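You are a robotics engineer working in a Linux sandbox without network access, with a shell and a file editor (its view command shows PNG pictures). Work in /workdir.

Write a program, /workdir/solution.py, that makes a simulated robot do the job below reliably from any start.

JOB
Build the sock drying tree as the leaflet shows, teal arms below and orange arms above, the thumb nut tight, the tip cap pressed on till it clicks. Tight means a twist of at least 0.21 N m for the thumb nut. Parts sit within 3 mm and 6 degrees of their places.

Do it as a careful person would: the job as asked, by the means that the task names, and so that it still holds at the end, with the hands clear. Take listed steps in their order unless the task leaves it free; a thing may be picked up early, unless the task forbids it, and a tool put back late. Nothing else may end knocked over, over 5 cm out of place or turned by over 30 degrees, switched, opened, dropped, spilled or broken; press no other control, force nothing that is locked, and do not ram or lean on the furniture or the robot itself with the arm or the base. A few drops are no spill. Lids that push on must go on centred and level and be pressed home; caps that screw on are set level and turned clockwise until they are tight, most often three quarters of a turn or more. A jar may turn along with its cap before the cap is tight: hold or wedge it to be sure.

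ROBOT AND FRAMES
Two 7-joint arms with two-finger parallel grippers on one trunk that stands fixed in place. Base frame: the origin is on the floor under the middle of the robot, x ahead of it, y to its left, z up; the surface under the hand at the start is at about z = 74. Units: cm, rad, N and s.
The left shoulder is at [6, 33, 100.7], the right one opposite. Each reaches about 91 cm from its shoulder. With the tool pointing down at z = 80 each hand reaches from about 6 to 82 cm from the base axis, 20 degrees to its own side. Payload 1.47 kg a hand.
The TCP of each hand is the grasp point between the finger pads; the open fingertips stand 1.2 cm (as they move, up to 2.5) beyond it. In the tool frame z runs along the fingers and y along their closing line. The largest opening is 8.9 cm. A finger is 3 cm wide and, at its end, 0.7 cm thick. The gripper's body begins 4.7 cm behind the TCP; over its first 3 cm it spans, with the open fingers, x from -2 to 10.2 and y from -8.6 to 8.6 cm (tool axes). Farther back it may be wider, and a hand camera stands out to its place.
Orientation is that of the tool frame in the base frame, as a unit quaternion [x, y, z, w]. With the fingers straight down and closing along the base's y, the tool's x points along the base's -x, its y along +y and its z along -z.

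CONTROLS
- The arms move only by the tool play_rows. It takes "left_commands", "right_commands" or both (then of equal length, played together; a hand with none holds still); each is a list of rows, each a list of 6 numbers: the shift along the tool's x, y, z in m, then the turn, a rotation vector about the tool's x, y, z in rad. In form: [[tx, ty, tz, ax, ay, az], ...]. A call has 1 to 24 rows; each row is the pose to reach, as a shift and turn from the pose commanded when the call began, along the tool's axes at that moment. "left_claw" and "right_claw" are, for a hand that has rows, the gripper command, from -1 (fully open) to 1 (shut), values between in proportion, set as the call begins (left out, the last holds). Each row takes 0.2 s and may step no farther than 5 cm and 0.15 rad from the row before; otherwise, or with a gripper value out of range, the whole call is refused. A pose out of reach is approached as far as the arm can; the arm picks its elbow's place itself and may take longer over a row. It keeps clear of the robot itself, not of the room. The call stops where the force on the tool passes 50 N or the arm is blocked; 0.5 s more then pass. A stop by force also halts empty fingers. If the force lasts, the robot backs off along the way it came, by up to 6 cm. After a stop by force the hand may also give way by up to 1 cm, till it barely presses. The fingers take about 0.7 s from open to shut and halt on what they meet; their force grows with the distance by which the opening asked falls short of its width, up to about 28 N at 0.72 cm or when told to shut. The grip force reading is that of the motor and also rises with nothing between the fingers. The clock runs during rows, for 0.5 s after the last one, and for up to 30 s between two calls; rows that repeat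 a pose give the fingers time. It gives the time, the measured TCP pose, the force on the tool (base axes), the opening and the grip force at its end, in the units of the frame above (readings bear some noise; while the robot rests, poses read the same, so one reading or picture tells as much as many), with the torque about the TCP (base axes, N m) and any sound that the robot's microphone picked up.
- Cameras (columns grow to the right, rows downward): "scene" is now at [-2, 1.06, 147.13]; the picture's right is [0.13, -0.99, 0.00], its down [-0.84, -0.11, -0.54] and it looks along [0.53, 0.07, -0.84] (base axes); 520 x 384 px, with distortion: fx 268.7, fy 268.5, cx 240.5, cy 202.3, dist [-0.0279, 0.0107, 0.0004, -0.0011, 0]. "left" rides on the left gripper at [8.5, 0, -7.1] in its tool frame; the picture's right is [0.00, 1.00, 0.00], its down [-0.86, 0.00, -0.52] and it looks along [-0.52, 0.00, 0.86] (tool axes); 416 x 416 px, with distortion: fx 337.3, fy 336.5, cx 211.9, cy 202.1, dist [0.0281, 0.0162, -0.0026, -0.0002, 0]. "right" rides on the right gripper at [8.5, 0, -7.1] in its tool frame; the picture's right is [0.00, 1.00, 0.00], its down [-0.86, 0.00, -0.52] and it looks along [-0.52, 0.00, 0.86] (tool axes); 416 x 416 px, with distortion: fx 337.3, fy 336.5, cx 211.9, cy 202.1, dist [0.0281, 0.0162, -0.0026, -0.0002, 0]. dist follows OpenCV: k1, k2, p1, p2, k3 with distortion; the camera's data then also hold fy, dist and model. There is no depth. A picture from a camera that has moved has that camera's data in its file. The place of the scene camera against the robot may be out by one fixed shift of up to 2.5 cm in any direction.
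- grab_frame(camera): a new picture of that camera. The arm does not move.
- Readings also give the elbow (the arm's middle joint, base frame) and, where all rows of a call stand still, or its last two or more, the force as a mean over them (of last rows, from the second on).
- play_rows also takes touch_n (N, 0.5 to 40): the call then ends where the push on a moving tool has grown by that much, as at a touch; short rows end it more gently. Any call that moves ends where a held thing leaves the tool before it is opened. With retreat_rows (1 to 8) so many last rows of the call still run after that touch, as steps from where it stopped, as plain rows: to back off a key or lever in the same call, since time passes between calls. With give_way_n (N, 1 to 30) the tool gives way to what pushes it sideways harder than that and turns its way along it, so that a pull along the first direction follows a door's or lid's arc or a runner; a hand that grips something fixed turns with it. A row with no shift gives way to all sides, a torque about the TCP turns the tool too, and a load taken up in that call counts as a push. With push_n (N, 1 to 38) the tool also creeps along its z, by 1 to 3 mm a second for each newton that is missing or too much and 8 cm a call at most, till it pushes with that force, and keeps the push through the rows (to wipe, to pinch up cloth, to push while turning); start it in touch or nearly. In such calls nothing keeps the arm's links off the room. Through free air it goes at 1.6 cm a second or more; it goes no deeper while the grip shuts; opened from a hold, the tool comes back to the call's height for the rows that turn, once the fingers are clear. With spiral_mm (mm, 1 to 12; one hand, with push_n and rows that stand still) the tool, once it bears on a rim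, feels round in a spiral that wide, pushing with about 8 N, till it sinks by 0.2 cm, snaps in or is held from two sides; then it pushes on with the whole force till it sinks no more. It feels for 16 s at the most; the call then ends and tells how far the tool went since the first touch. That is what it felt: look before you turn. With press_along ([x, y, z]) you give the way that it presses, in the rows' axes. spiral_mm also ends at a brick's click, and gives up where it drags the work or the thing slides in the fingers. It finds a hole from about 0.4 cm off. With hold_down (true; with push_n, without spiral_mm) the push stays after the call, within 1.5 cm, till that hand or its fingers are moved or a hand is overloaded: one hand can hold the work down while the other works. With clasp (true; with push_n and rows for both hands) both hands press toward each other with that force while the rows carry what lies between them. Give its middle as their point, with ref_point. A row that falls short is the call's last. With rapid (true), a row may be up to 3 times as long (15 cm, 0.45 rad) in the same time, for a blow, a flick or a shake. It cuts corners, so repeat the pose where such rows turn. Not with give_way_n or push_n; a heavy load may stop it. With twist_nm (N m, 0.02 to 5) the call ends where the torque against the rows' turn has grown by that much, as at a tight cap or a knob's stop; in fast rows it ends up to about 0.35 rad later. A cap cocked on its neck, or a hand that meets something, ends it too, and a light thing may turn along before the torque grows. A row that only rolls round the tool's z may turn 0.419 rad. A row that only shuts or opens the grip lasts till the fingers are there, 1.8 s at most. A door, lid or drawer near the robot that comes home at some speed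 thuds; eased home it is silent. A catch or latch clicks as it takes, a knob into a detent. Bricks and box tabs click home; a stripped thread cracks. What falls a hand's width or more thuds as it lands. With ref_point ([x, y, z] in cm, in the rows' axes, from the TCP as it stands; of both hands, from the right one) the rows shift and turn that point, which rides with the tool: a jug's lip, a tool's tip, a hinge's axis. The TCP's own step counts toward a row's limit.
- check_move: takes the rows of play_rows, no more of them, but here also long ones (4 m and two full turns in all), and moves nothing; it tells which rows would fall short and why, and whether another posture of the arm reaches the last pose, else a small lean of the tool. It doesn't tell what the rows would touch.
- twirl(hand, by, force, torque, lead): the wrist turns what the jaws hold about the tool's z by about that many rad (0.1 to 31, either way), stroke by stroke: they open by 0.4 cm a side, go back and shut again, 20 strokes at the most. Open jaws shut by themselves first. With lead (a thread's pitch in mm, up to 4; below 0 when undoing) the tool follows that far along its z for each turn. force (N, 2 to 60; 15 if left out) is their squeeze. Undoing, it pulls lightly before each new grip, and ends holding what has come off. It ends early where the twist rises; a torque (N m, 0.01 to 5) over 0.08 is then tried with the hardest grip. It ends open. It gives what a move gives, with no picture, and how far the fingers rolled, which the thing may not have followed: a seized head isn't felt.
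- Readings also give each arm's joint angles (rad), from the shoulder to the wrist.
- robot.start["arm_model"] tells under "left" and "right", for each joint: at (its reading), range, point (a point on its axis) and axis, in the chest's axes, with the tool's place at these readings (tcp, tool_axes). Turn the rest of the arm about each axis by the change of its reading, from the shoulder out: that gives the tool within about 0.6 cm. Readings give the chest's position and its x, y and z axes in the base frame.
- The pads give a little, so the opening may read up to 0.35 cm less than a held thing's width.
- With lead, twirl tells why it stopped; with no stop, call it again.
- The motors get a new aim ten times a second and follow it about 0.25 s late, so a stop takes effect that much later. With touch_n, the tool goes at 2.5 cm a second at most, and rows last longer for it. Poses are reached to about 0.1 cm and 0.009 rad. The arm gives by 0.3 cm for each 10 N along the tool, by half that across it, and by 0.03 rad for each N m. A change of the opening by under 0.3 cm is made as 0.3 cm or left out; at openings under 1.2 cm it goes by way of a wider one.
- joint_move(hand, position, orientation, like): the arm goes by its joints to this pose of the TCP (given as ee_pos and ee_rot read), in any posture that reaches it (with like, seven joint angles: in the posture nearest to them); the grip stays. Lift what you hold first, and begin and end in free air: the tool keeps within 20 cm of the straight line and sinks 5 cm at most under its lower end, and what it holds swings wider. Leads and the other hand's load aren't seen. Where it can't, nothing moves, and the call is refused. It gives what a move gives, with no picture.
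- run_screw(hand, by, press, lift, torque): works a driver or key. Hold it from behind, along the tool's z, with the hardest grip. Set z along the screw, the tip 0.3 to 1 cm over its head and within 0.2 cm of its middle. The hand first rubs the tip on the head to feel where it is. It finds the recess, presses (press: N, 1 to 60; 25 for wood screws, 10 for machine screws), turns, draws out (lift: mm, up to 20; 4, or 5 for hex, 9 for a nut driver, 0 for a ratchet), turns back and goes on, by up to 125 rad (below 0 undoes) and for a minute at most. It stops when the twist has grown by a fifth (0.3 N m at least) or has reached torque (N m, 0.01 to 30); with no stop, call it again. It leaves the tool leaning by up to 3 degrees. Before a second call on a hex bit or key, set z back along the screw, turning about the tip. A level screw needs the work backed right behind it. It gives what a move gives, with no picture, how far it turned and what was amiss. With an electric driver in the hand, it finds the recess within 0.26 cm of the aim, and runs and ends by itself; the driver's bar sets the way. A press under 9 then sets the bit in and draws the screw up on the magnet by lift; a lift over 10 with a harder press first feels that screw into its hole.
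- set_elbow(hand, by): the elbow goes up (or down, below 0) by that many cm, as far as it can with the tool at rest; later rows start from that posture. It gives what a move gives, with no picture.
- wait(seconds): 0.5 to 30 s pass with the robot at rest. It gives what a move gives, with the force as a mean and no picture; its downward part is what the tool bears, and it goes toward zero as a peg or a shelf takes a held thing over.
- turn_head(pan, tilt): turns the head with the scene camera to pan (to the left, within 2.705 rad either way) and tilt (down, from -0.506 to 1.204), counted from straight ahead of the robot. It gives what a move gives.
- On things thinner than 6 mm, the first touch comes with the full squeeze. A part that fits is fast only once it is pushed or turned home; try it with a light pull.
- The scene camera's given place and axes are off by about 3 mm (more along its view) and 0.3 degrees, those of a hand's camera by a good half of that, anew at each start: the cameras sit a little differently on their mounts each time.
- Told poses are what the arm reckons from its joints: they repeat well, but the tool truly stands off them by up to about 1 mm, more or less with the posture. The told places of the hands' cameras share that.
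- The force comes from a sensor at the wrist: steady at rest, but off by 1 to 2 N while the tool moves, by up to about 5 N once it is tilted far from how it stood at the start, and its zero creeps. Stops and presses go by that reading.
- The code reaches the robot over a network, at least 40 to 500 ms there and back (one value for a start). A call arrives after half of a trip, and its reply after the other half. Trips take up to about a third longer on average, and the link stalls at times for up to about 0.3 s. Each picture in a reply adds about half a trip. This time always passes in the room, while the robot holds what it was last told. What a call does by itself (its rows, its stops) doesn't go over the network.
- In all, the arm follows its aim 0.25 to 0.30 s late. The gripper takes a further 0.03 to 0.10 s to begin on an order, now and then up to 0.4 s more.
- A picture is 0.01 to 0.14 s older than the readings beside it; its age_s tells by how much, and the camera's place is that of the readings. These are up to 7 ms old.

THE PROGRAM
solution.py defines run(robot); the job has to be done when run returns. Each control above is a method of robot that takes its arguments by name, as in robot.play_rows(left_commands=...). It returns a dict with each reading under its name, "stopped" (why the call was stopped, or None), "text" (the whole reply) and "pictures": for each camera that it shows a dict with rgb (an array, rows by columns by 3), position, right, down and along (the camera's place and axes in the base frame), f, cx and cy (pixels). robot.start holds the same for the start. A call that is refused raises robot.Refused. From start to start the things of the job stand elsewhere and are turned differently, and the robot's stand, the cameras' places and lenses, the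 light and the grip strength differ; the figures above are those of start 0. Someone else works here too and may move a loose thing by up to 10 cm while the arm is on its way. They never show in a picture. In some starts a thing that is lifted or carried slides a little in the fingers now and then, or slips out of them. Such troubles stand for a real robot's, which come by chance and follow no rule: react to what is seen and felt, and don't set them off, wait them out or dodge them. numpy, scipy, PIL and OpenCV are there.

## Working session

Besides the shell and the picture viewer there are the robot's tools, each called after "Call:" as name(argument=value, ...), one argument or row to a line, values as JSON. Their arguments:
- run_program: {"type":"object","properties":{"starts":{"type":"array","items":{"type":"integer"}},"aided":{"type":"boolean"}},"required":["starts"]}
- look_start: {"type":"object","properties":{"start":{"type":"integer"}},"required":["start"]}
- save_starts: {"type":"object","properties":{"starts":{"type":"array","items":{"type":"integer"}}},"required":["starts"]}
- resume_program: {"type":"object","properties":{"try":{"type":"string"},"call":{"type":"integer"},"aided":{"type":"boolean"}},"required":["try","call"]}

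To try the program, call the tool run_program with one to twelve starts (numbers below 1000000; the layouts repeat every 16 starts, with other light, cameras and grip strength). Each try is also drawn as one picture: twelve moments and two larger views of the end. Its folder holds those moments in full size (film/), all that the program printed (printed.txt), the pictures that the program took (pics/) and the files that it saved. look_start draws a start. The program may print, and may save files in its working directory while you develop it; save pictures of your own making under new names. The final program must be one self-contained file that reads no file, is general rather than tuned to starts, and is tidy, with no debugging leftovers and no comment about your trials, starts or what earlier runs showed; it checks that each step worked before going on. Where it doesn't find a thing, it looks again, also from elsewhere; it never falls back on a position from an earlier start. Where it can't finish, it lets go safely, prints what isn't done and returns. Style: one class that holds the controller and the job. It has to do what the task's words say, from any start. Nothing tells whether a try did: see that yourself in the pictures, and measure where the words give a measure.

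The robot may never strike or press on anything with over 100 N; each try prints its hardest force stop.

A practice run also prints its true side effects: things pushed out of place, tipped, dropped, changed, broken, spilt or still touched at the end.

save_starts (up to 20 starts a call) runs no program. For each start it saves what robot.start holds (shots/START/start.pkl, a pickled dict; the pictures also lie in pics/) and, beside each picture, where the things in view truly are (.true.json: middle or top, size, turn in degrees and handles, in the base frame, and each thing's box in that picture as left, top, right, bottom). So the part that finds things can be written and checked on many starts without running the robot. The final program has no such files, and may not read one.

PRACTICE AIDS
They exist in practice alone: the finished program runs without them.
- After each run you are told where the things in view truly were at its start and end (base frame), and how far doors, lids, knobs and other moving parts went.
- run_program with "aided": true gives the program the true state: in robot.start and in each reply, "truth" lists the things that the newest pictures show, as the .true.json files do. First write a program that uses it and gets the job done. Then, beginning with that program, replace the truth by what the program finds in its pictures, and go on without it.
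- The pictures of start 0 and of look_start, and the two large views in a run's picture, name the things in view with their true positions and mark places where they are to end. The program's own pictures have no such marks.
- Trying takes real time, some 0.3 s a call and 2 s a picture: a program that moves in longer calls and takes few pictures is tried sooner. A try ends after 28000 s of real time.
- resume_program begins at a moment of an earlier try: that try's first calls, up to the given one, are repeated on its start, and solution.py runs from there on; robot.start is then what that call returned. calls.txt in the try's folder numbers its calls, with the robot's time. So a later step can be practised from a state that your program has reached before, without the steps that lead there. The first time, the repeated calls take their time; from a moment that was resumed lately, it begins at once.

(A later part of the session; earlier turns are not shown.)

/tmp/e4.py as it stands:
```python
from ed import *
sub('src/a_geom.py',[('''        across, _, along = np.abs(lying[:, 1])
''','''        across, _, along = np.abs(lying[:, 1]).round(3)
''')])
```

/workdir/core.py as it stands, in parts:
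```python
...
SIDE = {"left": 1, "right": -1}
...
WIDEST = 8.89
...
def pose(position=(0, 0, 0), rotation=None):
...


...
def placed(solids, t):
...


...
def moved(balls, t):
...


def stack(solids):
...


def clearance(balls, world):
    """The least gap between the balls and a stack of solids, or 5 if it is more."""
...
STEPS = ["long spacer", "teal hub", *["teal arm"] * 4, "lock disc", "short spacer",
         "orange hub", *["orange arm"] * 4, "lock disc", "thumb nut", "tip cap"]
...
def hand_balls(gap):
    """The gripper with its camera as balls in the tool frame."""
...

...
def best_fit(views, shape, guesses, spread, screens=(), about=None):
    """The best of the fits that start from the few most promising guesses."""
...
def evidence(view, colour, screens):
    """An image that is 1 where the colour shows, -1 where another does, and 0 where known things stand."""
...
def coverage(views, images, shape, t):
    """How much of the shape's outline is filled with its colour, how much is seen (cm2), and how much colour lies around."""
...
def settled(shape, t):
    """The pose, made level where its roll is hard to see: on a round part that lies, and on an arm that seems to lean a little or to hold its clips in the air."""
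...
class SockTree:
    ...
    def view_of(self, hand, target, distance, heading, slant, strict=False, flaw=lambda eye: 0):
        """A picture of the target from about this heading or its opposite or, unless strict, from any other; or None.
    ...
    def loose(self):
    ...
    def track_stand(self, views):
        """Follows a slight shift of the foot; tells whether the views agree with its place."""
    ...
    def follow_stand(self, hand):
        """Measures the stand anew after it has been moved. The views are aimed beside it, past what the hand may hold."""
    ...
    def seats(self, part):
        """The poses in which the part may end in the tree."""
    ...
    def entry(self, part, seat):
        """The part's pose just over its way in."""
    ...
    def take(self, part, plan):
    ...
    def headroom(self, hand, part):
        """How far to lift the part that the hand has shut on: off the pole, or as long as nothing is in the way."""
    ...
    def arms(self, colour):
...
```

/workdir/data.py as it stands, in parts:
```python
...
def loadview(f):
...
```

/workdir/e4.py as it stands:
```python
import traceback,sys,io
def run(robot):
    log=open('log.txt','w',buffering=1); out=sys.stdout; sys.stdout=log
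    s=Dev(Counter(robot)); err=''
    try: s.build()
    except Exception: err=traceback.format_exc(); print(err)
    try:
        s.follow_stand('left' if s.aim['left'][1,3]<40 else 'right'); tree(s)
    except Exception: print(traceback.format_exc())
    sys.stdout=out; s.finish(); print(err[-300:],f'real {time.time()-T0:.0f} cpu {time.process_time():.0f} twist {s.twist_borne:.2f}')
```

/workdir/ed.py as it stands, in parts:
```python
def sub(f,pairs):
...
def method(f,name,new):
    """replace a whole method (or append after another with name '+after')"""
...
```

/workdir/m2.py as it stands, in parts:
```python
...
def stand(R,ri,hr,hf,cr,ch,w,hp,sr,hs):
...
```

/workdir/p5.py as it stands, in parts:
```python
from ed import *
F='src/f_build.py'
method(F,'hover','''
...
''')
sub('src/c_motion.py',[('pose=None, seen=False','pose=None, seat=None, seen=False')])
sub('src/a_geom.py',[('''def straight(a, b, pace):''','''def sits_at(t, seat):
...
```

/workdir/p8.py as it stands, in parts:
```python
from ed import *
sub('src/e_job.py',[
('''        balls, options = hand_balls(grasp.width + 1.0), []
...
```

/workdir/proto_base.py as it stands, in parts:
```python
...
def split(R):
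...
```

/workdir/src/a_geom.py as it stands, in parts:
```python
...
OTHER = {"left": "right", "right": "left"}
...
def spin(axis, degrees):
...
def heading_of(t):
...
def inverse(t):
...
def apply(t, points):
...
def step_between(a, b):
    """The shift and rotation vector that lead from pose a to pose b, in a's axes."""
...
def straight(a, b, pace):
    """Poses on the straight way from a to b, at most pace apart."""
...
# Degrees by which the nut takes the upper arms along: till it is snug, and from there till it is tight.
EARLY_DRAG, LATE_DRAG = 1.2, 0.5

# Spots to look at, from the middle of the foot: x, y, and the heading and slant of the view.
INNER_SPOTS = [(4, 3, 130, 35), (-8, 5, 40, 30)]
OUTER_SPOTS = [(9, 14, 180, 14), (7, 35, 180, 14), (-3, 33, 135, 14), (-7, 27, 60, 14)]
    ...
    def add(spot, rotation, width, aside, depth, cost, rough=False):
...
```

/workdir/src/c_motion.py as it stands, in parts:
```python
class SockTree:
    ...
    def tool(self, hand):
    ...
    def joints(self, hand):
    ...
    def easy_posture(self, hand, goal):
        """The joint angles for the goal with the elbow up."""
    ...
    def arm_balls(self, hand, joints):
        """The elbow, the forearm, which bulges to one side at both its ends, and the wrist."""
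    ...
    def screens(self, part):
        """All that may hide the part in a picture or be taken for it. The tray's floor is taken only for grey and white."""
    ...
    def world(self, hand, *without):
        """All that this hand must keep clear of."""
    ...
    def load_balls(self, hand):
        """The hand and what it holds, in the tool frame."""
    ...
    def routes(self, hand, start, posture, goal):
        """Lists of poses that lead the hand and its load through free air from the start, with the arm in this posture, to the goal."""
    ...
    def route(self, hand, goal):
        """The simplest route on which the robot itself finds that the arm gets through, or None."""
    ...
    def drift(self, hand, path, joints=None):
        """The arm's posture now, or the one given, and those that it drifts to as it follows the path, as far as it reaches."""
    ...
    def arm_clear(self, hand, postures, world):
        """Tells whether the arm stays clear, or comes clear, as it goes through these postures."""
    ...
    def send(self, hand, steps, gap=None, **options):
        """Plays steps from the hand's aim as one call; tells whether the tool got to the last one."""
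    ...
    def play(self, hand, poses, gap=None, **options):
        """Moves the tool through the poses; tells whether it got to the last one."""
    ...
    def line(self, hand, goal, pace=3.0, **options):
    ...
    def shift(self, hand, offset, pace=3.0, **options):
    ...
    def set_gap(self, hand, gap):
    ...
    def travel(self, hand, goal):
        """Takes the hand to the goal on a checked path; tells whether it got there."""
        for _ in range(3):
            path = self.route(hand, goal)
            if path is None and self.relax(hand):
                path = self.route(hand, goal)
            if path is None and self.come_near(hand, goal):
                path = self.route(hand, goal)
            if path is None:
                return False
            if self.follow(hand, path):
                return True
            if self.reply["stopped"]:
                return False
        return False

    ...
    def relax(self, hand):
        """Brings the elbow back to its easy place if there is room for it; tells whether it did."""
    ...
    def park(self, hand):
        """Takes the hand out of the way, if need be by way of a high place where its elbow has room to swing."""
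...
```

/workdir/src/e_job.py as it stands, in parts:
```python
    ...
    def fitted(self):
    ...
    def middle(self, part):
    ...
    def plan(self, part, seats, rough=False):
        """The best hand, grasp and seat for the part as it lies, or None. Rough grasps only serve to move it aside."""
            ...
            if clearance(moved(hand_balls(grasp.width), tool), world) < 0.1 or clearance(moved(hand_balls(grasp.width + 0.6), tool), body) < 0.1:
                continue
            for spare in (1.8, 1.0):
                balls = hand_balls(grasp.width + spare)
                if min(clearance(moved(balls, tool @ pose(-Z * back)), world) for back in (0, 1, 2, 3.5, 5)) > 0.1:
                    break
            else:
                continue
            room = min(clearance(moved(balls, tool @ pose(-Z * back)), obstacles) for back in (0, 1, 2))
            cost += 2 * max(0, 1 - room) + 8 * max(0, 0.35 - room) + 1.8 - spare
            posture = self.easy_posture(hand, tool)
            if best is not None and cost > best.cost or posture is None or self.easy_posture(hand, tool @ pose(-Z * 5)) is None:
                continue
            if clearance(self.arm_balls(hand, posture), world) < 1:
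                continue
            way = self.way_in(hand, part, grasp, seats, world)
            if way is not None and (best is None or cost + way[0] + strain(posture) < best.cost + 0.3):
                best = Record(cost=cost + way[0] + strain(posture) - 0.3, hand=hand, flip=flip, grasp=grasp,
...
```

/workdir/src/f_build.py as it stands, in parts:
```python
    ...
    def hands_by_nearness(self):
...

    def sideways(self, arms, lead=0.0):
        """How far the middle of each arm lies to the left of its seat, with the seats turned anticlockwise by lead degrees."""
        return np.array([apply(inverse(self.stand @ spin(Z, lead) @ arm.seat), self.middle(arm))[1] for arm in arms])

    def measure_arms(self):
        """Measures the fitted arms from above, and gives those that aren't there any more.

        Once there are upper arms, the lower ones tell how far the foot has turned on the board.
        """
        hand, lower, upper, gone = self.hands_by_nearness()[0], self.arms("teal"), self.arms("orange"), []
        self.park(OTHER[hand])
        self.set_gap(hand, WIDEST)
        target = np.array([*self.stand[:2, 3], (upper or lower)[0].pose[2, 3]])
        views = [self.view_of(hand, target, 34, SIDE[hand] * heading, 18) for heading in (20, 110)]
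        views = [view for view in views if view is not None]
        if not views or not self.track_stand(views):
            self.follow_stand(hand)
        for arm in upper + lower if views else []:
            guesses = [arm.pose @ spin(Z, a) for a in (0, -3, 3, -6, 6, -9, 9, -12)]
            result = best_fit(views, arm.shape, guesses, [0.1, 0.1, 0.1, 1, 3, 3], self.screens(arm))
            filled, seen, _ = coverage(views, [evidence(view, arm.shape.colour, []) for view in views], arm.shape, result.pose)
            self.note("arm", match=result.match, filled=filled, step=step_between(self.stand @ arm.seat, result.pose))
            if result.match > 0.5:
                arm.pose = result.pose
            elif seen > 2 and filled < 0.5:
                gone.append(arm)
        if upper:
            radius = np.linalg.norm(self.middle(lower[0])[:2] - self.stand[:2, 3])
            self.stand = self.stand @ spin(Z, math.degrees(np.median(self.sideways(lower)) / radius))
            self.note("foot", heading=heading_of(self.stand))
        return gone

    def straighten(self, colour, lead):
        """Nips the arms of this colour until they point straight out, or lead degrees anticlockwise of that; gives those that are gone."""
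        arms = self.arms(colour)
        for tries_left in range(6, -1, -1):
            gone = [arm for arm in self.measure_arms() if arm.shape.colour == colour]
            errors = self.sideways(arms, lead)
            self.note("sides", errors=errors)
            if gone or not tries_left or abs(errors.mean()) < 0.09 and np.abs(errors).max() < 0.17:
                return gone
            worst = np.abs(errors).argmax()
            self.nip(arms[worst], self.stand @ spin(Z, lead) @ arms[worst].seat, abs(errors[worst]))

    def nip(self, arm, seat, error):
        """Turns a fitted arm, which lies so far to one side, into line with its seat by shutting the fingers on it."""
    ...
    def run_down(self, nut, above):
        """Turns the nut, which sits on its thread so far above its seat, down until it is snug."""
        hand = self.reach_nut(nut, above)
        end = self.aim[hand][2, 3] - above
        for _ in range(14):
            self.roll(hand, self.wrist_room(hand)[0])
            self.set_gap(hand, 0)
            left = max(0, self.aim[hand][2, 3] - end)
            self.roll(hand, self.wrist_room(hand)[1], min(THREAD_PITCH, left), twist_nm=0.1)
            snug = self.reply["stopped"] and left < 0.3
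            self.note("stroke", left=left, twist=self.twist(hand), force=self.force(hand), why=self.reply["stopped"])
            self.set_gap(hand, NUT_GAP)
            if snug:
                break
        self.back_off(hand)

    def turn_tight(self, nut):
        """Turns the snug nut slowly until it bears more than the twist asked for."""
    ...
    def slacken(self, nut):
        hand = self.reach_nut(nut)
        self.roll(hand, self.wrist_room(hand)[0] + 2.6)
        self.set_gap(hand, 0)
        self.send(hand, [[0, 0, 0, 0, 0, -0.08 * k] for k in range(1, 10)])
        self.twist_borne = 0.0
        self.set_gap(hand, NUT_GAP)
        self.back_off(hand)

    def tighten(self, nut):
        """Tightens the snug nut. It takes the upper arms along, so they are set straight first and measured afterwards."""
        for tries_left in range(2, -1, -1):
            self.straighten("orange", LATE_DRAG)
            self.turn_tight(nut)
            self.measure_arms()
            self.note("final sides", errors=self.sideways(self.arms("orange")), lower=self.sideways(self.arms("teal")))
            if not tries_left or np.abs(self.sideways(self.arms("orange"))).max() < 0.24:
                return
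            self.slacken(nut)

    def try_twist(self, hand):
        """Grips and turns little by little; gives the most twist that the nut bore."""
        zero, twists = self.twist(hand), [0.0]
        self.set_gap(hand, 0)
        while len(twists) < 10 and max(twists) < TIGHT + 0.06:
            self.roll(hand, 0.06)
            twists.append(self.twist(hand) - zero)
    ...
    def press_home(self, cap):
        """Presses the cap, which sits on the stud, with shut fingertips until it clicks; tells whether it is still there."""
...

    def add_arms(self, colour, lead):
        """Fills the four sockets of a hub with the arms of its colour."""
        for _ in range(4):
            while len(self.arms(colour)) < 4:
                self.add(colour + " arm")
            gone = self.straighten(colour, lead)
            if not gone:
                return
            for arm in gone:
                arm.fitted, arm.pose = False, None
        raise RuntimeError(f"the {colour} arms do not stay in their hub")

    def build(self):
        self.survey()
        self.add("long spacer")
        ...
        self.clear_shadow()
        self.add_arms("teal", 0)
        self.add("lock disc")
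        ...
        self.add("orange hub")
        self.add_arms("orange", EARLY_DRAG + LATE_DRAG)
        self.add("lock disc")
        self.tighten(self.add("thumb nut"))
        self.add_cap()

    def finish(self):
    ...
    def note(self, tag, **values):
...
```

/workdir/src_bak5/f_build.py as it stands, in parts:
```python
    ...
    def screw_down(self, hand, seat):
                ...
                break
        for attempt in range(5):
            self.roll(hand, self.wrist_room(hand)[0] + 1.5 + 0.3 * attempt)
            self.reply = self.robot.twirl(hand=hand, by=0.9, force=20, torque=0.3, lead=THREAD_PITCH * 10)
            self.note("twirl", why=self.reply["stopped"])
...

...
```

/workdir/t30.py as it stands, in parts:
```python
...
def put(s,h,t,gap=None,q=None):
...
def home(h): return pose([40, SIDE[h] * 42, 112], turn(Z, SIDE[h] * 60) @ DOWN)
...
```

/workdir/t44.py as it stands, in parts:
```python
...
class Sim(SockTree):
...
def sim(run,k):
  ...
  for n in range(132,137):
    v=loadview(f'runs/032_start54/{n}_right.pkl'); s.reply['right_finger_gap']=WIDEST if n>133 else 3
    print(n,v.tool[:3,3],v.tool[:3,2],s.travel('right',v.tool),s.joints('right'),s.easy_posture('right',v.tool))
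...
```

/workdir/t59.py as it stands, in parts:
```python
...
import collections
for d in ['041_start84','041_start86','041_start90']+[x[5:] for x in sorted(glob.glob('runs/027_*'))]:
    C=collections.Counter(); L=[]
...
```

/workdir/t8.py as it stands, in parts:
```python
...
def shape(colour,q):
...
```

```bash
cd /workdir && python3 - <<'EOF'
import glob,re,numpy as np
for f in sorted(glob.glob('runs/03[236]_*/log.txt')+glob.glob('runs/041_*/log.txt')):
    h=0;H=[];S=[];E=0
    for l in open(f):
        if 'foot heading' in l: h=float(l.split('=')[1]);H.append(h)
        if l.startswith('== 14') or l.startswith('== 15'): H.append(l[3:5])
        if ' sides errors' in l and not H: S=l.split('=')[1].strip()
        if 'final sides' in l and 'lower' in l:
            e=np.array(l.split('lower=[')[1].split(']')[0].split(),float)+np.radians(h)*8.1; E=abs(e).max()
    if E>0.155: 
        print(f[5:16],round(E,2),S,H); print(''.join([l for l in open(f) if l.startswith('   teal clip')]))
EOF
```

```text
032_start49 0.31 [0 -0.03 0 0.01] [-0.06, -0.11, -0.13, '14', '15', -0.68, -0.93, -0.82, -0.86]
   teal clip arm [-7.96  0.07 86.4 ] 179.0 0
   teal clip arm [ 0.34  7.97 86.4 ] 88.0 1
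   teal clip arm [ 8.14 -0.13 86.4 ] -1.0 0
   teal clip arm [-0.16 -8.13 86.4 ] -92.0 0

032_start55 0.35 [-0.05 -0.03 0 -0.06] [-0.23, -0.25, -0.27, '14', '15', -4.08, -2.72, -2.72, -2.4, -1.97, -2.23]
   teal clip arm [-8.11  0.29 86.4 ] 178.0 0
   teal clip arm [-0.31 -8.11 86.4 ] -93.0 0
   teal clip arm [ 0.19  7.99 86.4 ] 88.0 0
   teal clip arm [ 8.09 -0.41 86.5 ] -2.0 0

032_start61 0.16 [0.06 0.02 -0.02 0.04] [0.14, 0.16, '14', '15', -0.32, -0.36]
   teal clip arm [-8.07 -0.07 86.4 ] -180.0 0
   teal clip arm [ 0.03  8.03 86.4 ] 90.0 0
   teal clip arm [-0.07 -8.07 86.4 ] -90.0 0
   teal clip arm [ 8.03 -0.17 86.4 ] -1.0 0

033_start68 0.18 [-0.09 -0.11 -0.09 -0.06] [-0.61, -0.61, '14', '15', -0.63, -0.61]
   teal clip arm [-8.13  0.09 86.5 ] 179.0 0
   teal clip arm [ 0.07  8.09 86.4 ] 89.0 0
   teal clip arm [-0.13 -8.11 86.4 ] -91.0 0
   teal clip arm [ 8.07 -0.11 86.4 ] -1.0 0

033_start78 0.17 [-0.09 -0.05 -0.1 -0.09] [-0.26, '14', '15', -0.41, -0.46]
   teal clip arm [ 0.27  8.01 86.4 ] 90.0 0
   teal clip arm [ 8.17 -0.09 86.4 ] 0.0 0
   teal clip arm [ 0.07 -8.09 86.4 ] -90.0 0
   teal clip arm [-7.93  0.01 86.4 ] 180.0 0

036_start65 0.16 [-0.01 -0.1 -0.02 0.01] [-0.32, '14', '15', -0.24, -0.21]
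   teal clip arm [-7.96  0.08 86.4 ] 179.0 0
   teal clip arm [ 0.14  8.08 86.4 ] 89.0 0
   teal clip arm [ 8.14 -0.02 86.4 ] -1.0 0
   teal clip arm [ 0.04 -8.12 86.4 ] -91.0 1

036_start67 0.22 [-0.03 -0.01 -0.02 -0.02] [-0.13, -0.19, -0.15, '14', '15', -0.12, -0.36, -0.3, 1.12, 1.13, 0.65]
   teal clip arm [-7.96 -0.18 86.4 ] -179.0 0
   teal clip arm [ 0.04  8.02 86.4 ] 91.0 0
   teal clip arm [ 0.24 -8.08 86.4 ] -89.0 0
   teal clip arm [ 8.14  0.12 86.5 ] 1.0 0

036_start88 0.25 [-0.09 -0.09 -0.04 -0.09] [-0.86, -0.8, '14', '15', -1.1, -0.87, -0.69, -1.0]
   teal clip arm [-0.1 -8.  86.4] -91.0 0
   teal clip arm [ 0.2  8.1 86.4] 89.0 0
   teal clip arm [ 8.2 -0.2 86.4] -2.0 0
   teal clip arm [-8.   0.1 86.4] 180.0 0

041_start84 0.44 [0.06 0.02 0.01 0.08] [0.14, 0.15, '14', '15', 0.09, 0.13, -0.06, 0.01, 0.53, 0.58, 2.23, 2.88, 2.76]
   teal clip arm [-8.05 -0.26 86.4 ] -177.0 0
   teal clip arm [-0.35  8.14 86.4 ] 93.0 0
   teal clip arm [ 0.35 -7.96 86.4 ] -87.0 0
   teal clip arm [ 8.05  0.44 86.5 ] 3.0 0

041_start86 2.32 [-0.07 -0.01 -0.12 -0.09] [-16.3, -15.97, '14', '15', -16.32, -16.07, -16.12]
   teal clip arm [-7.74  2.18 86.4 ] 164.0 0
   teal clip arm [-2.24 -7.82 86.4 ] -106.0 0
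   teal clip arm [ 2.26  7.68 86.4 ] 74.0 0
   teal clip arm [ 7.76 -2.42 86.4 ] -16.0 0
```

```bash
cd /workdir && python3 mk.py e4.py; cat > t60.py <<'EOF'
from t44 import *
s=sim('041_start90',15)
for h in SIDE: put(s,h,home(h),WIDEST)
v=loadview('runs/041_start90/150_right.pkl'); print(v.tool)
s.reply['right_finger_gap']=3.8
cap=s.parts[-1]
W=s.world('right',cap)
print([round(clearance(moved(hand_balls(3.8),v.tool@pose(-Z*b)),W),2) for b in range(-5,20,2)])
path=next(s.routes('right',s.aim['right'],s.joints('right'),v.tool)); Q=s.drift('right',path)
T=stack([x for a in s.arms('teal') for x in placed(a.shape.solids,a.pose)])
for t,q in zip(path,Q[1:]): print(t[:3,3],q,round(clearance(moved(hand_balls(3.8),t),W),2),round(clearance(moved(hand_balls(3.8),t),T),2),round(clearance(s.arm_balls('right',q),W),1))
EOF
python3 t60.py
```

```text
[[-0.94 -0.26  0.23 27.4 ]
 [-0.25  0.97  0.06 10.18]
 [-0.24  0.   -0.97 83.17]
 [ 0.    0.    0.    1.  ]]
[np.float64(0.19), np.float64(0.63), np.float64(0.37), np.float64(0.48), np.float64(1.09), np.float64(2.26), np.float64(3.05), np.float64(3.8), np.float64(4.93), np.float64(5.0), np.float64(5.0), np.float64(5.0), np.float64(5.0)]
[ 37.36 -41.3  112.21] [-0.27 -0.5   0.01  2.06  0.    1.58 -2.36] 5.0 5.0 5.0
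[ 34.77 -40.62 112.21] [-0.27 -0.59  0.01  2.12  0.    1.6  -2.36] 5.0 5.0 5.0
[ 32.25 -39.95 111.99] [-0.27 -0.67  0.01  2.18  0.    1.63 -2.36] 5.0 5.0 5.0
[ 32.27 -39.95 112.  ] [-0.27 -0.67  0.01  2.18  0.    1.63 -2.36] 5.0 5.0 5.0
[ 33.29 -36.76 112.26] [-0.22 -0.69  0.05  2.19  0.04  1.6  -2.37] 5.0 5.0 5.0
[ 34.06 -33.49 112.4 ] [-0.18 -0.7   0.1   2.2   0.07  1.57 -2.38] 5.0 5.0 4.9
[ 34.55 -30.18 112.41] [-0.13 -0.71  0.15  2.21  0.09  1.54 -2.4 ] 5.0 5.0 4.8
[ 34.78 -26.85 112.27] [-0.09 -0.72  0.2   2.22  0.12  1.51 -2.41] 5.0 5.0 4.8
[ 34.75 -23.54 111.98] [-0.04 -0.72  0.25  2.23  0.14  1.48 -2.42] 5.0 5.0 4.8
[ 34.48 -20.27 111.52] [-0.   -0.72  0.3   2.24  0.17  1.44 -2.43] 5.0 5.0 4.8
[ 33.97 -17.08 110.9 ] [ 0.04 -0.72  0.35  2.25  0.19  1.4  -2.44] 5.0 5.0 4.8
[ 33.25 -13.98 110.1 ] [ 0.08 -0.71  0.4   2.26  0.21  1.36 -2.45] 5.0 5.0 4.8
[ 32.34 -11.02 109.14] [ 0.12 -0.7   0.45  2.27  0.22  1.32 -2.46] 5.0 5.0 4.8
[ 31.24  -8.2  108.01] [ 0.15 -0.68  0.51  2.29  0.24  1.27 -2.46] 5.0 5.0 4.9
[ 29.99  -5.55 106.71] [ 0.18 -0.67  0.56  2.3   0.25  1.23 -2.47] 5.0 5.0 4.9
[ 28.6   -3.09 105.26] [ 0.21 -0.64  0.62  2.31  0.26  1.18 -2.48] 5.0 5.0 5.0
[ 27.1   -0.83 103.65] [ 0.24 -0.61  0.68  2.32  0.26  1.13 -2.48] 5.0 5.0 5.0
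[ 25.5    1.21 101.89] [ 0.26 -0.58  0.74  2.34  0.26  1.08 -2.48] 5.0 5.0 5.0
[ 23.84   3.01 100.  ] [ 0.27 -0.55  0.81  2.35  0.26  1.02 -2.48] 5.0 5.0 4.4
[ 23.84   3.01 100.  ] [ 0.27 -0.55  0.81  2.35  0.26  1.02 -2.48] 5.0 5.0 4.4
[24.91  4.67 97.39] [ 0.2  -0.45  0.91  2.35  0.2   0.93 -2.43] 5.0 5.0 4.2
[25.82  6.13 94.63] [ 0.11 -0.35  1.02  2.34  0.12  0.83 -2.35] 4.41 4.41 4.7
[26.55  7.39 91.78] [-0.01 -0.23  1.17  2.34 -0.01  0.75 -2.25] 1.88 1.88 5.0
[27.06  8.47 88.88] [-0.24  0.02  1.41  2.32 -0.36  0.7  -1.98] 1.46 1.46 5.0
[27.35  9.39 85.99] [-0.03  0.26  1.22  2.29 -0.7   0.74 -1.72] 0.77 1.3 5.0
[27.39 10.18 83.17] [ 0.1   0.37  1.09  2.27 -0.83  0.71 -1.62] 0.38 0.38 3.6
[27.4  10.18 83.17] [ 0.1   0.37  1.09  2.27 -0.83  0.71 -1.62] 0.38 0.38 3.6
```

```bash
cd /workdir && cp -r src src_bak8 && PYTHONPATH=. python3 - <<'EOF'
from ed import sub, method
method('src/c_motion.py','follow','''
    def follow(self, hand, path, may_relax=False):
        """Plays the path, slowly where there is little room, for as long as the arm's true posture allows; tells whether it got to the end.

        A twisted upper arm may swing the elbow either way. So it goes toward such a posture by short pieces, and breaks off to untwist if it may.
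        """
        world, load, path = self.world(hand), self.load_balls(hand), [self.aim[hand], *path]
        paces = [max(1, 2.4 * clearance(moved(load, t), world)) for t in path]
        path = [t for k in range(len(path) - 1) for t in straight(*path[k:k + 2], min(paces[k:k + 2]))]
        while path:
            twisted = any(abs(posture[2]) > 1 for posture in self.drift(hand, path))
            if twisted and may_relax and abs(self.joints(hand)[2]) > 0.5 and self.relax(hand):
                return False
            count = 5 if twisted else 22
            piece, path = path[:count], path[count:]
            if not self.play(hand, piece) or not self.arm_clear(hand, self.drift(hand, path), world):
                self.note("follow ended", left=len(path), joints=self.joints(hand))
                return False
        return True
''')
sub('src/c_motion.py',[('''        for _ in range(3):
            path = self.route(hand, goal)
''','''        for attempt in range(5):
            path = self.route(hand, goal)
'''),('''            if self.follow(hand, path):
                return True
''','''            if self.follow(hand, path, may_relax=attempt < 2):
                return True
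''')])
sub('src/e_job.py',[('''obstacles) for back in (0, 1, 2))
''','''obstacles) for back in (0, 1, 2, 3.5, 5))
''')])
sub('src/a_geom.py',[('''EARLY_DRAG, LATE_DRAG = 1.2, 0.5
''','''EARLY_DRAG, LATE_DRAG = 1.2, 0.5
# Degrees by which a hub can turn on the pole.
HUB_PLAY = 3.2
''')])
f='src/f_build.py'
method(f,'arms','''
    def arms(self):
        """The fitted arms, the lower ones first."""
        return [part for part in self.fitted() if part.shape.kind == "arm"]

    def seat_of(self, arm, lead):
        """The arm's seat; that of an upper arm is turned anticlockwise by lead degrees."""
        return self.stand @ spin(Z, lead * (arm.shape.colour == "orange")) @ arm.seat
''')
method(f,'sideways','''
    def sideways(self, lead=0.0):
        """How far the middle of each fitted arm lies to the left of its seat."""
        return np.array([apply(inverse(self.seat_of(arm, lead)), self.middle(arm))[1] for arm in self.arms()])
''')
method(f,'measure_arms','''
    def measure_arms(self, play):
        """Measures the fitted arms from above, and gives those of the top four that aren't there any more.

        Once there are upper arms, the foot is taken to have turned by as much as the lower ones have, less play degrees.
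        """
        hand, arms, before, gone = self.hands_by_nearness()[0], self.arms(), self.sideways(), []
        self.park(OTHER[hand])
        self.set_gap(hand, WIDEST)
        target = np.array([*self.stand[:2, 3], arms[-1].pose[2, 3]])
        views = [self.view_of(hand, target, 34, SIDE[hand] * heading, 18) for heading in (20, 110)]
        views = [view for view in views if view is not None]
        if not views or not self.track_stand(views):
            self.follow_stand(hand)
        for arm in arms[::-1] if views else []:
            guesses = [arm.pose @ spin(Z, a) for a in (0, -3, 3, -6, 6, -9, 9, -12)]
            result = best_fit(views, arm.shape, guesses, [0.1, 0.1, 0.1, 1, 3, 3], self.screens(arm))
            filled, seen, _ = coverage(views, [evidence(view, arm.shape.colour, []) for view in views], arm.shape, result.pose)
            self.note("arm", match=result.match, filled=filled, step=step_between(self.stand @ arm.seat, result.pose))
            if result.match > 0.5:
                arm.pose = result.pose
            elif seen > 2 and filled < 0.5 and arm.name == arms[-1].name:
                gone.append(arm)
        if len(arms) > 4:
            radius = np.linalg.norm(self.middle(arms[0])[:2] - self.stand[:2, 3])
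            turned = math.degrees(np.median((self.sideways() - before)[:4]) / radius)
            self.stand = self.stand @ spin(Z, turned - np.clip(turned, -play, play))
            self.note("foot", turned=turned, heading=heading_of(self.stand), sides=self.sideways())
        return gone
''')
method(f,'straighten','''
    def straighten(self, lead, play):
        """Nips the arms until they point straight out, the upper ones lead degrees anticlockwise of that; gives those that are gone."""
        gone = self.measure_arms(play)
        for _ in range(6):
            errors = self.sideways(lead)
            self.note("sides", errors=errors)
            if gone or abs(errors[-4:].mean()) < 0.09 and np.abs(errors).max() < 0.18:
                break
            arm = self.arms()[np.abs(errors).argmax()]
            self.nip(arm, self.seat_of(arm, lead), np.abs(errors).max())
            gone = self.measure_arms(HUB_PLAY)
        return gone
''')
sub(f,[('''        end = self.aim[hand][2, 3] - above
''','''        end, stops = self.aim[hand][2, 3] - above, 0
'''),('''            snug = self.reply["stopped"] and left < 0.3
''','''            stops = stops + 1 if self.reply["stopped"] else 0
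'''),('''            if snug:
''','''            if left < 0.13 * stops:
'''),
('''        self.send(hand, [[0, 0, 0, 0, 0, -0.08 * k] for k in range(1, 10)])
''','''        self.send(hand, [[0, 0, 0, 0, 0, -0.11 * k] for k in range(1, 22)])
''')])
method(f,'tighten','''
    def tighten(self, nut):
        """Tightens the snug nut. It takes the upper arms along, so they are set straight first and measured afterwards."""
        self.straighten(LATE_DRAG, play=0)
        self.turn_tight(nut)
        self.measure_arms(play=0)

    def true_up(self, nut, limit):
        """Undoes the nut and tightens it anew if an arm was last measured farther out of line than the limit."""
        for _ in range(2):
            if np.abs(self.sideways()).max() > limit:
                self.note("true up", sides=self.sideways())
                self.slacken(nut)
                self.straighten(EARLY_DRAG + LATE_DRAG, play=0)
                self.run_down(nut, 0)
                self.tighten(nut)
''')
method(f,'add_cap','''
    def add_cap(self, nut):
        """Sets the cap on, makes sure that no arm was pushed aside in fetching it, and presses it home."""
        cap = self.parts[-1]
        for _ in range(3):
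            if not cap.fitted:
                self.clicks = 0
                self.add(cap.name)
                self.measure_arms(HUB_PLAY)
                self.true_up(nut, 0.28)
            cap.fitted = self.press_home(cap)
            if cap.fitted and self.clicks:
                return
''')
sub(f,[('''            while len(self.arms(colour)) < 4:
''','''            while sum(arm.shape.colour == colour for arm in self.arms()) < 4:
'''),('''self.straighten(colour, lead)
''','''self.straighten(EARLY_DRAG + LATE_DRAG, HUB_PLAY)
'''),('def add_arms(self, colour, lead):','def add_arms(self, colour):'),
('self.add_arms("teal", 0)','self.add_arms("teal")'),('self.add_arms("orange", EARLY_DRAG + LATE_DRAG)','self.add_arms("orange")'),
('''        self.tighten(self.add("thumb nut"))
        self.add_cap()
''','''        nut = self.add("thumb nut")
        self.tighten(nut)
        self.true_up(nut, 0.24)
        self.add_cap(nut)
''')])
EOF
python3 mk.py e4.py; cat > t61.py <<'EOF'
# can teal arms be nipped under the orange ones?
from t44 import *
for run in sys.argv[1:]:
    s=sim(run,15); out=[]
    for arm in s.arms()[:4]:
        for h in SIDE: put(s,h,home(h),WIDEST)
        pl=s.plan(arm,[s.seat_of(arm,0)])
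        if pl is None: out.append(None); continue
        s.reply[pl.hand+'_finger_gap']=pl.gap+.6
        out.append((pl.hand,round(float(pl.cost),1),round(float(pl.grasp.pinch[0,3]),1),s.travel(pl.hand,arm.pose@pl.grasp.tool@pose(-Z*5))))
    print(run,out)
EOF
(python3 t61.py 041_start90 041_start84 041_start67 | grep -v joint_move > o1.txt &) ; python3 t47.py 041_start90 041_start87 2>&1 | cut -c1-150; cat o1.txt
```

```text
041_start90 1 teal hub left 4.0 True True 8.1 8.1 2
041_start90 2 teal arm right 3.2 True True 2.0 2.0 4
  joint_move [ 0.25  0.15  0.    1.96 -0.01  1.04  0.76]
041_start90 5 teal arm left 1.8 True True 2.0 2.0 1
041_start90 6 lock disc right 0.9 True True 6.9 6.9 1
041_start90 7 short spacer right 3.8 True True 11.5 11.5 1
short
041_start90 9 orange arm left 5.0 False True 2.0 2.0 14
  joint_move [ 0.04 -0.13  0.03  2.6  -0.37  1.02  2.59]
041_start90 12 orange arm right 6.0 True True 2.0 2.0 10
041_start90 13 lock disc left 1.4 True True 4.0 4.0 3
  joint_move [ 0.67 -0.29  0.    1.89 -0.04  1.42 -0.03]
041_start90 14 thumb nut right 3.7 True True 2.7 2.7 11
  joint_move [ 0.64 -0.29  0.01  1.77 -0.18  1.55 -1.87]
041_start90 15 tip cap right 5.8 True True 1.7 1.7 5
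041_start87 1 teal hub left 0.7 True True 7.2 7.2 0
041_start87 2 teal arm left 2.5 True True 2.0 2.0 2
041_start87 5 teal arm left 2.2 True True 2.0 2.0 1
041_start87 6 lock disc right 1.6 True True 7.2 7.2 11
041_start87 7 short spacer right 1.0 True True 10.5 10.5 14
041_start87 9 orange arm right 1.9 True True 2.0 2.0 0
041_start87 12 orange arm right 1.3 True True 2.0 2.0 0
041_start87 13 lock disc right 1.0 True True 4.0 4.0 6
041_start87 14 thumb nut right 5.2 True True 2.8 2.8 7
041_start87 15 tip cap right 4.7 True True 1.7 1.7 9
041_start90 [('left', 2.3, 5.5, True), ('left', 2.4, 5.5, True), ('left', 2.5, 5.5, True), ('left', 2.5, 5.5, True)]
041_start84 [('left', 2.9, 4.0, True), ('right', 2.8, 6.0, True), ('right', 2.4, 6.0, True), ('right', 2.4, 5.5, True)]
041_start67 [('left', 2.4, 6.0, True), ('left', 2.5, 6.0, True), ('left', 2.9, 5.5, True), ('left', 2.6, 5.5, True)]
```

```bash
cd /workdir && cat > t62.py <<'EOF'
from t44 import *
import t44
run,k=sys.argv[1],int(sys.argv[2])
s=sim(run,k)
for h in SIDE: put(s,h,home(h),WIDEST)
print('stand',s.stand[:3,3],'home arm clearance',[clearance(s.arm_balls(h,s.joints(h)),s.world(h)) for h in SIDE])
part=[p for p in s.loose() if p.name==STEPS[k] and p.pose is not None][0]; t=time.time(); pl=s.plan(part,s.seats(part)); print('plan',time.time()-t,s.middle(part))
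part.pose=part.pose@pl.flip; h=pl.hand; s.reply[h+'_finger_gap']=pl.gap
P=Sim.play
def play(s,h,poses,gap=None,**o):
    ok=P(s,h,poses,gap,**o); print('   play',len(poses),s.aim[h][:3,3],s.joints(h),round(time.time()-t,1)); return ok
Sim.play=play
g=part.pose@pl.grasp.tool@pose(-Z*5); print(g[:3,3],s.easy_posture(h,g))
print(s.travel(h,g)); s.line(h,part.pose@pl.grasp.tool); s.reply[h+'_finger_gap']=pl.grasp.width
L=s.headroom(h,part); s.take(part,pl); s.shift(h,Z*L)
print(s.travel(h,pose(Z*2)@s.entry(part,pl.seat)@pl.grasp.tool))
EOF
python3 t62.py 041_start90 9; python3 t62.py 041_start87 7;  grep -h "slow travel" runs/041_start{67,80,82,84,87,89,91,92}/log.txt | awk '{k=$5" "$6" "$7" "$8; if (k ~ /40\. +-42/) k="parkR"; else if (k ~ /40\. +42/) k="parkL"; else k="other"; n[k" "$3]++; s[k" "$3]+=$4} END{for(k in n) print k,n[k],s[k]}'
```

```text
stand [39.78  3.21 75.42] home arm clearance [np.float64(5.0), np.float64(5.0)]
plan 8.802962303161621 [ 35.71 -35.66  78.16]
[ 37.31 -33.75  84.44] [1.07 1.19 0.04 0.56 0.14 1.32 1.93]
False
short
   play 28 [ 36.84 -31.72  80.68] [ 0.82  1.11  0.54  0.92 -0.34  1.14  1.97] 13.5
   play 2 [ 36.84 -31.72  85.18] [ 0.83  1.07  0.55  0.87 -0.32  1.23  1.97] 13.5
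   play 18 [ 36.55   6.43 100.78] [-0.07  0.32  0.94  1.65 -0.2   1.83  0.13] 13.7
True
stand [44.75  8.21 75.17] home arm clearance [np.float64(5.0), np.float64(5.0)]
plan 14.275630712509155 [36.82 -6.77 77.79]
[36.02 -5.38 85.36] [ 0.83  0.03  0.02  2.36 -0.32  0.86 -1.02]
   play 17 [36.02 -5.38 85.36] [ 0.11  0.04  0.75  2.36 -0.35  0.88 -0.99] 14.3
True
   play 2 [36.66 -6.49 80.53] [ 0.11  0.17  0.71  2.39 -0.53  0.77 -0.87] 14.3
   play 2 [36.66 -6.49 85.03] [ 0.07  0.03  0.75  2.37 -0.36  0.86 -1.02] 14.4
   play 22 [ 39.33   7.15 106.23] [ 0.13  0.33  0.88  1.46 -0.14  1.55  0.56] 14.5
   play 7 [ 45.07   8.13 107.55] [ 0.28  0.57  0.72  1.07 -0.12  1.72  1.18] 14.5
True
parkR False 2 23
parkR True 2 15
other False 77 1038
other True 14 121
```

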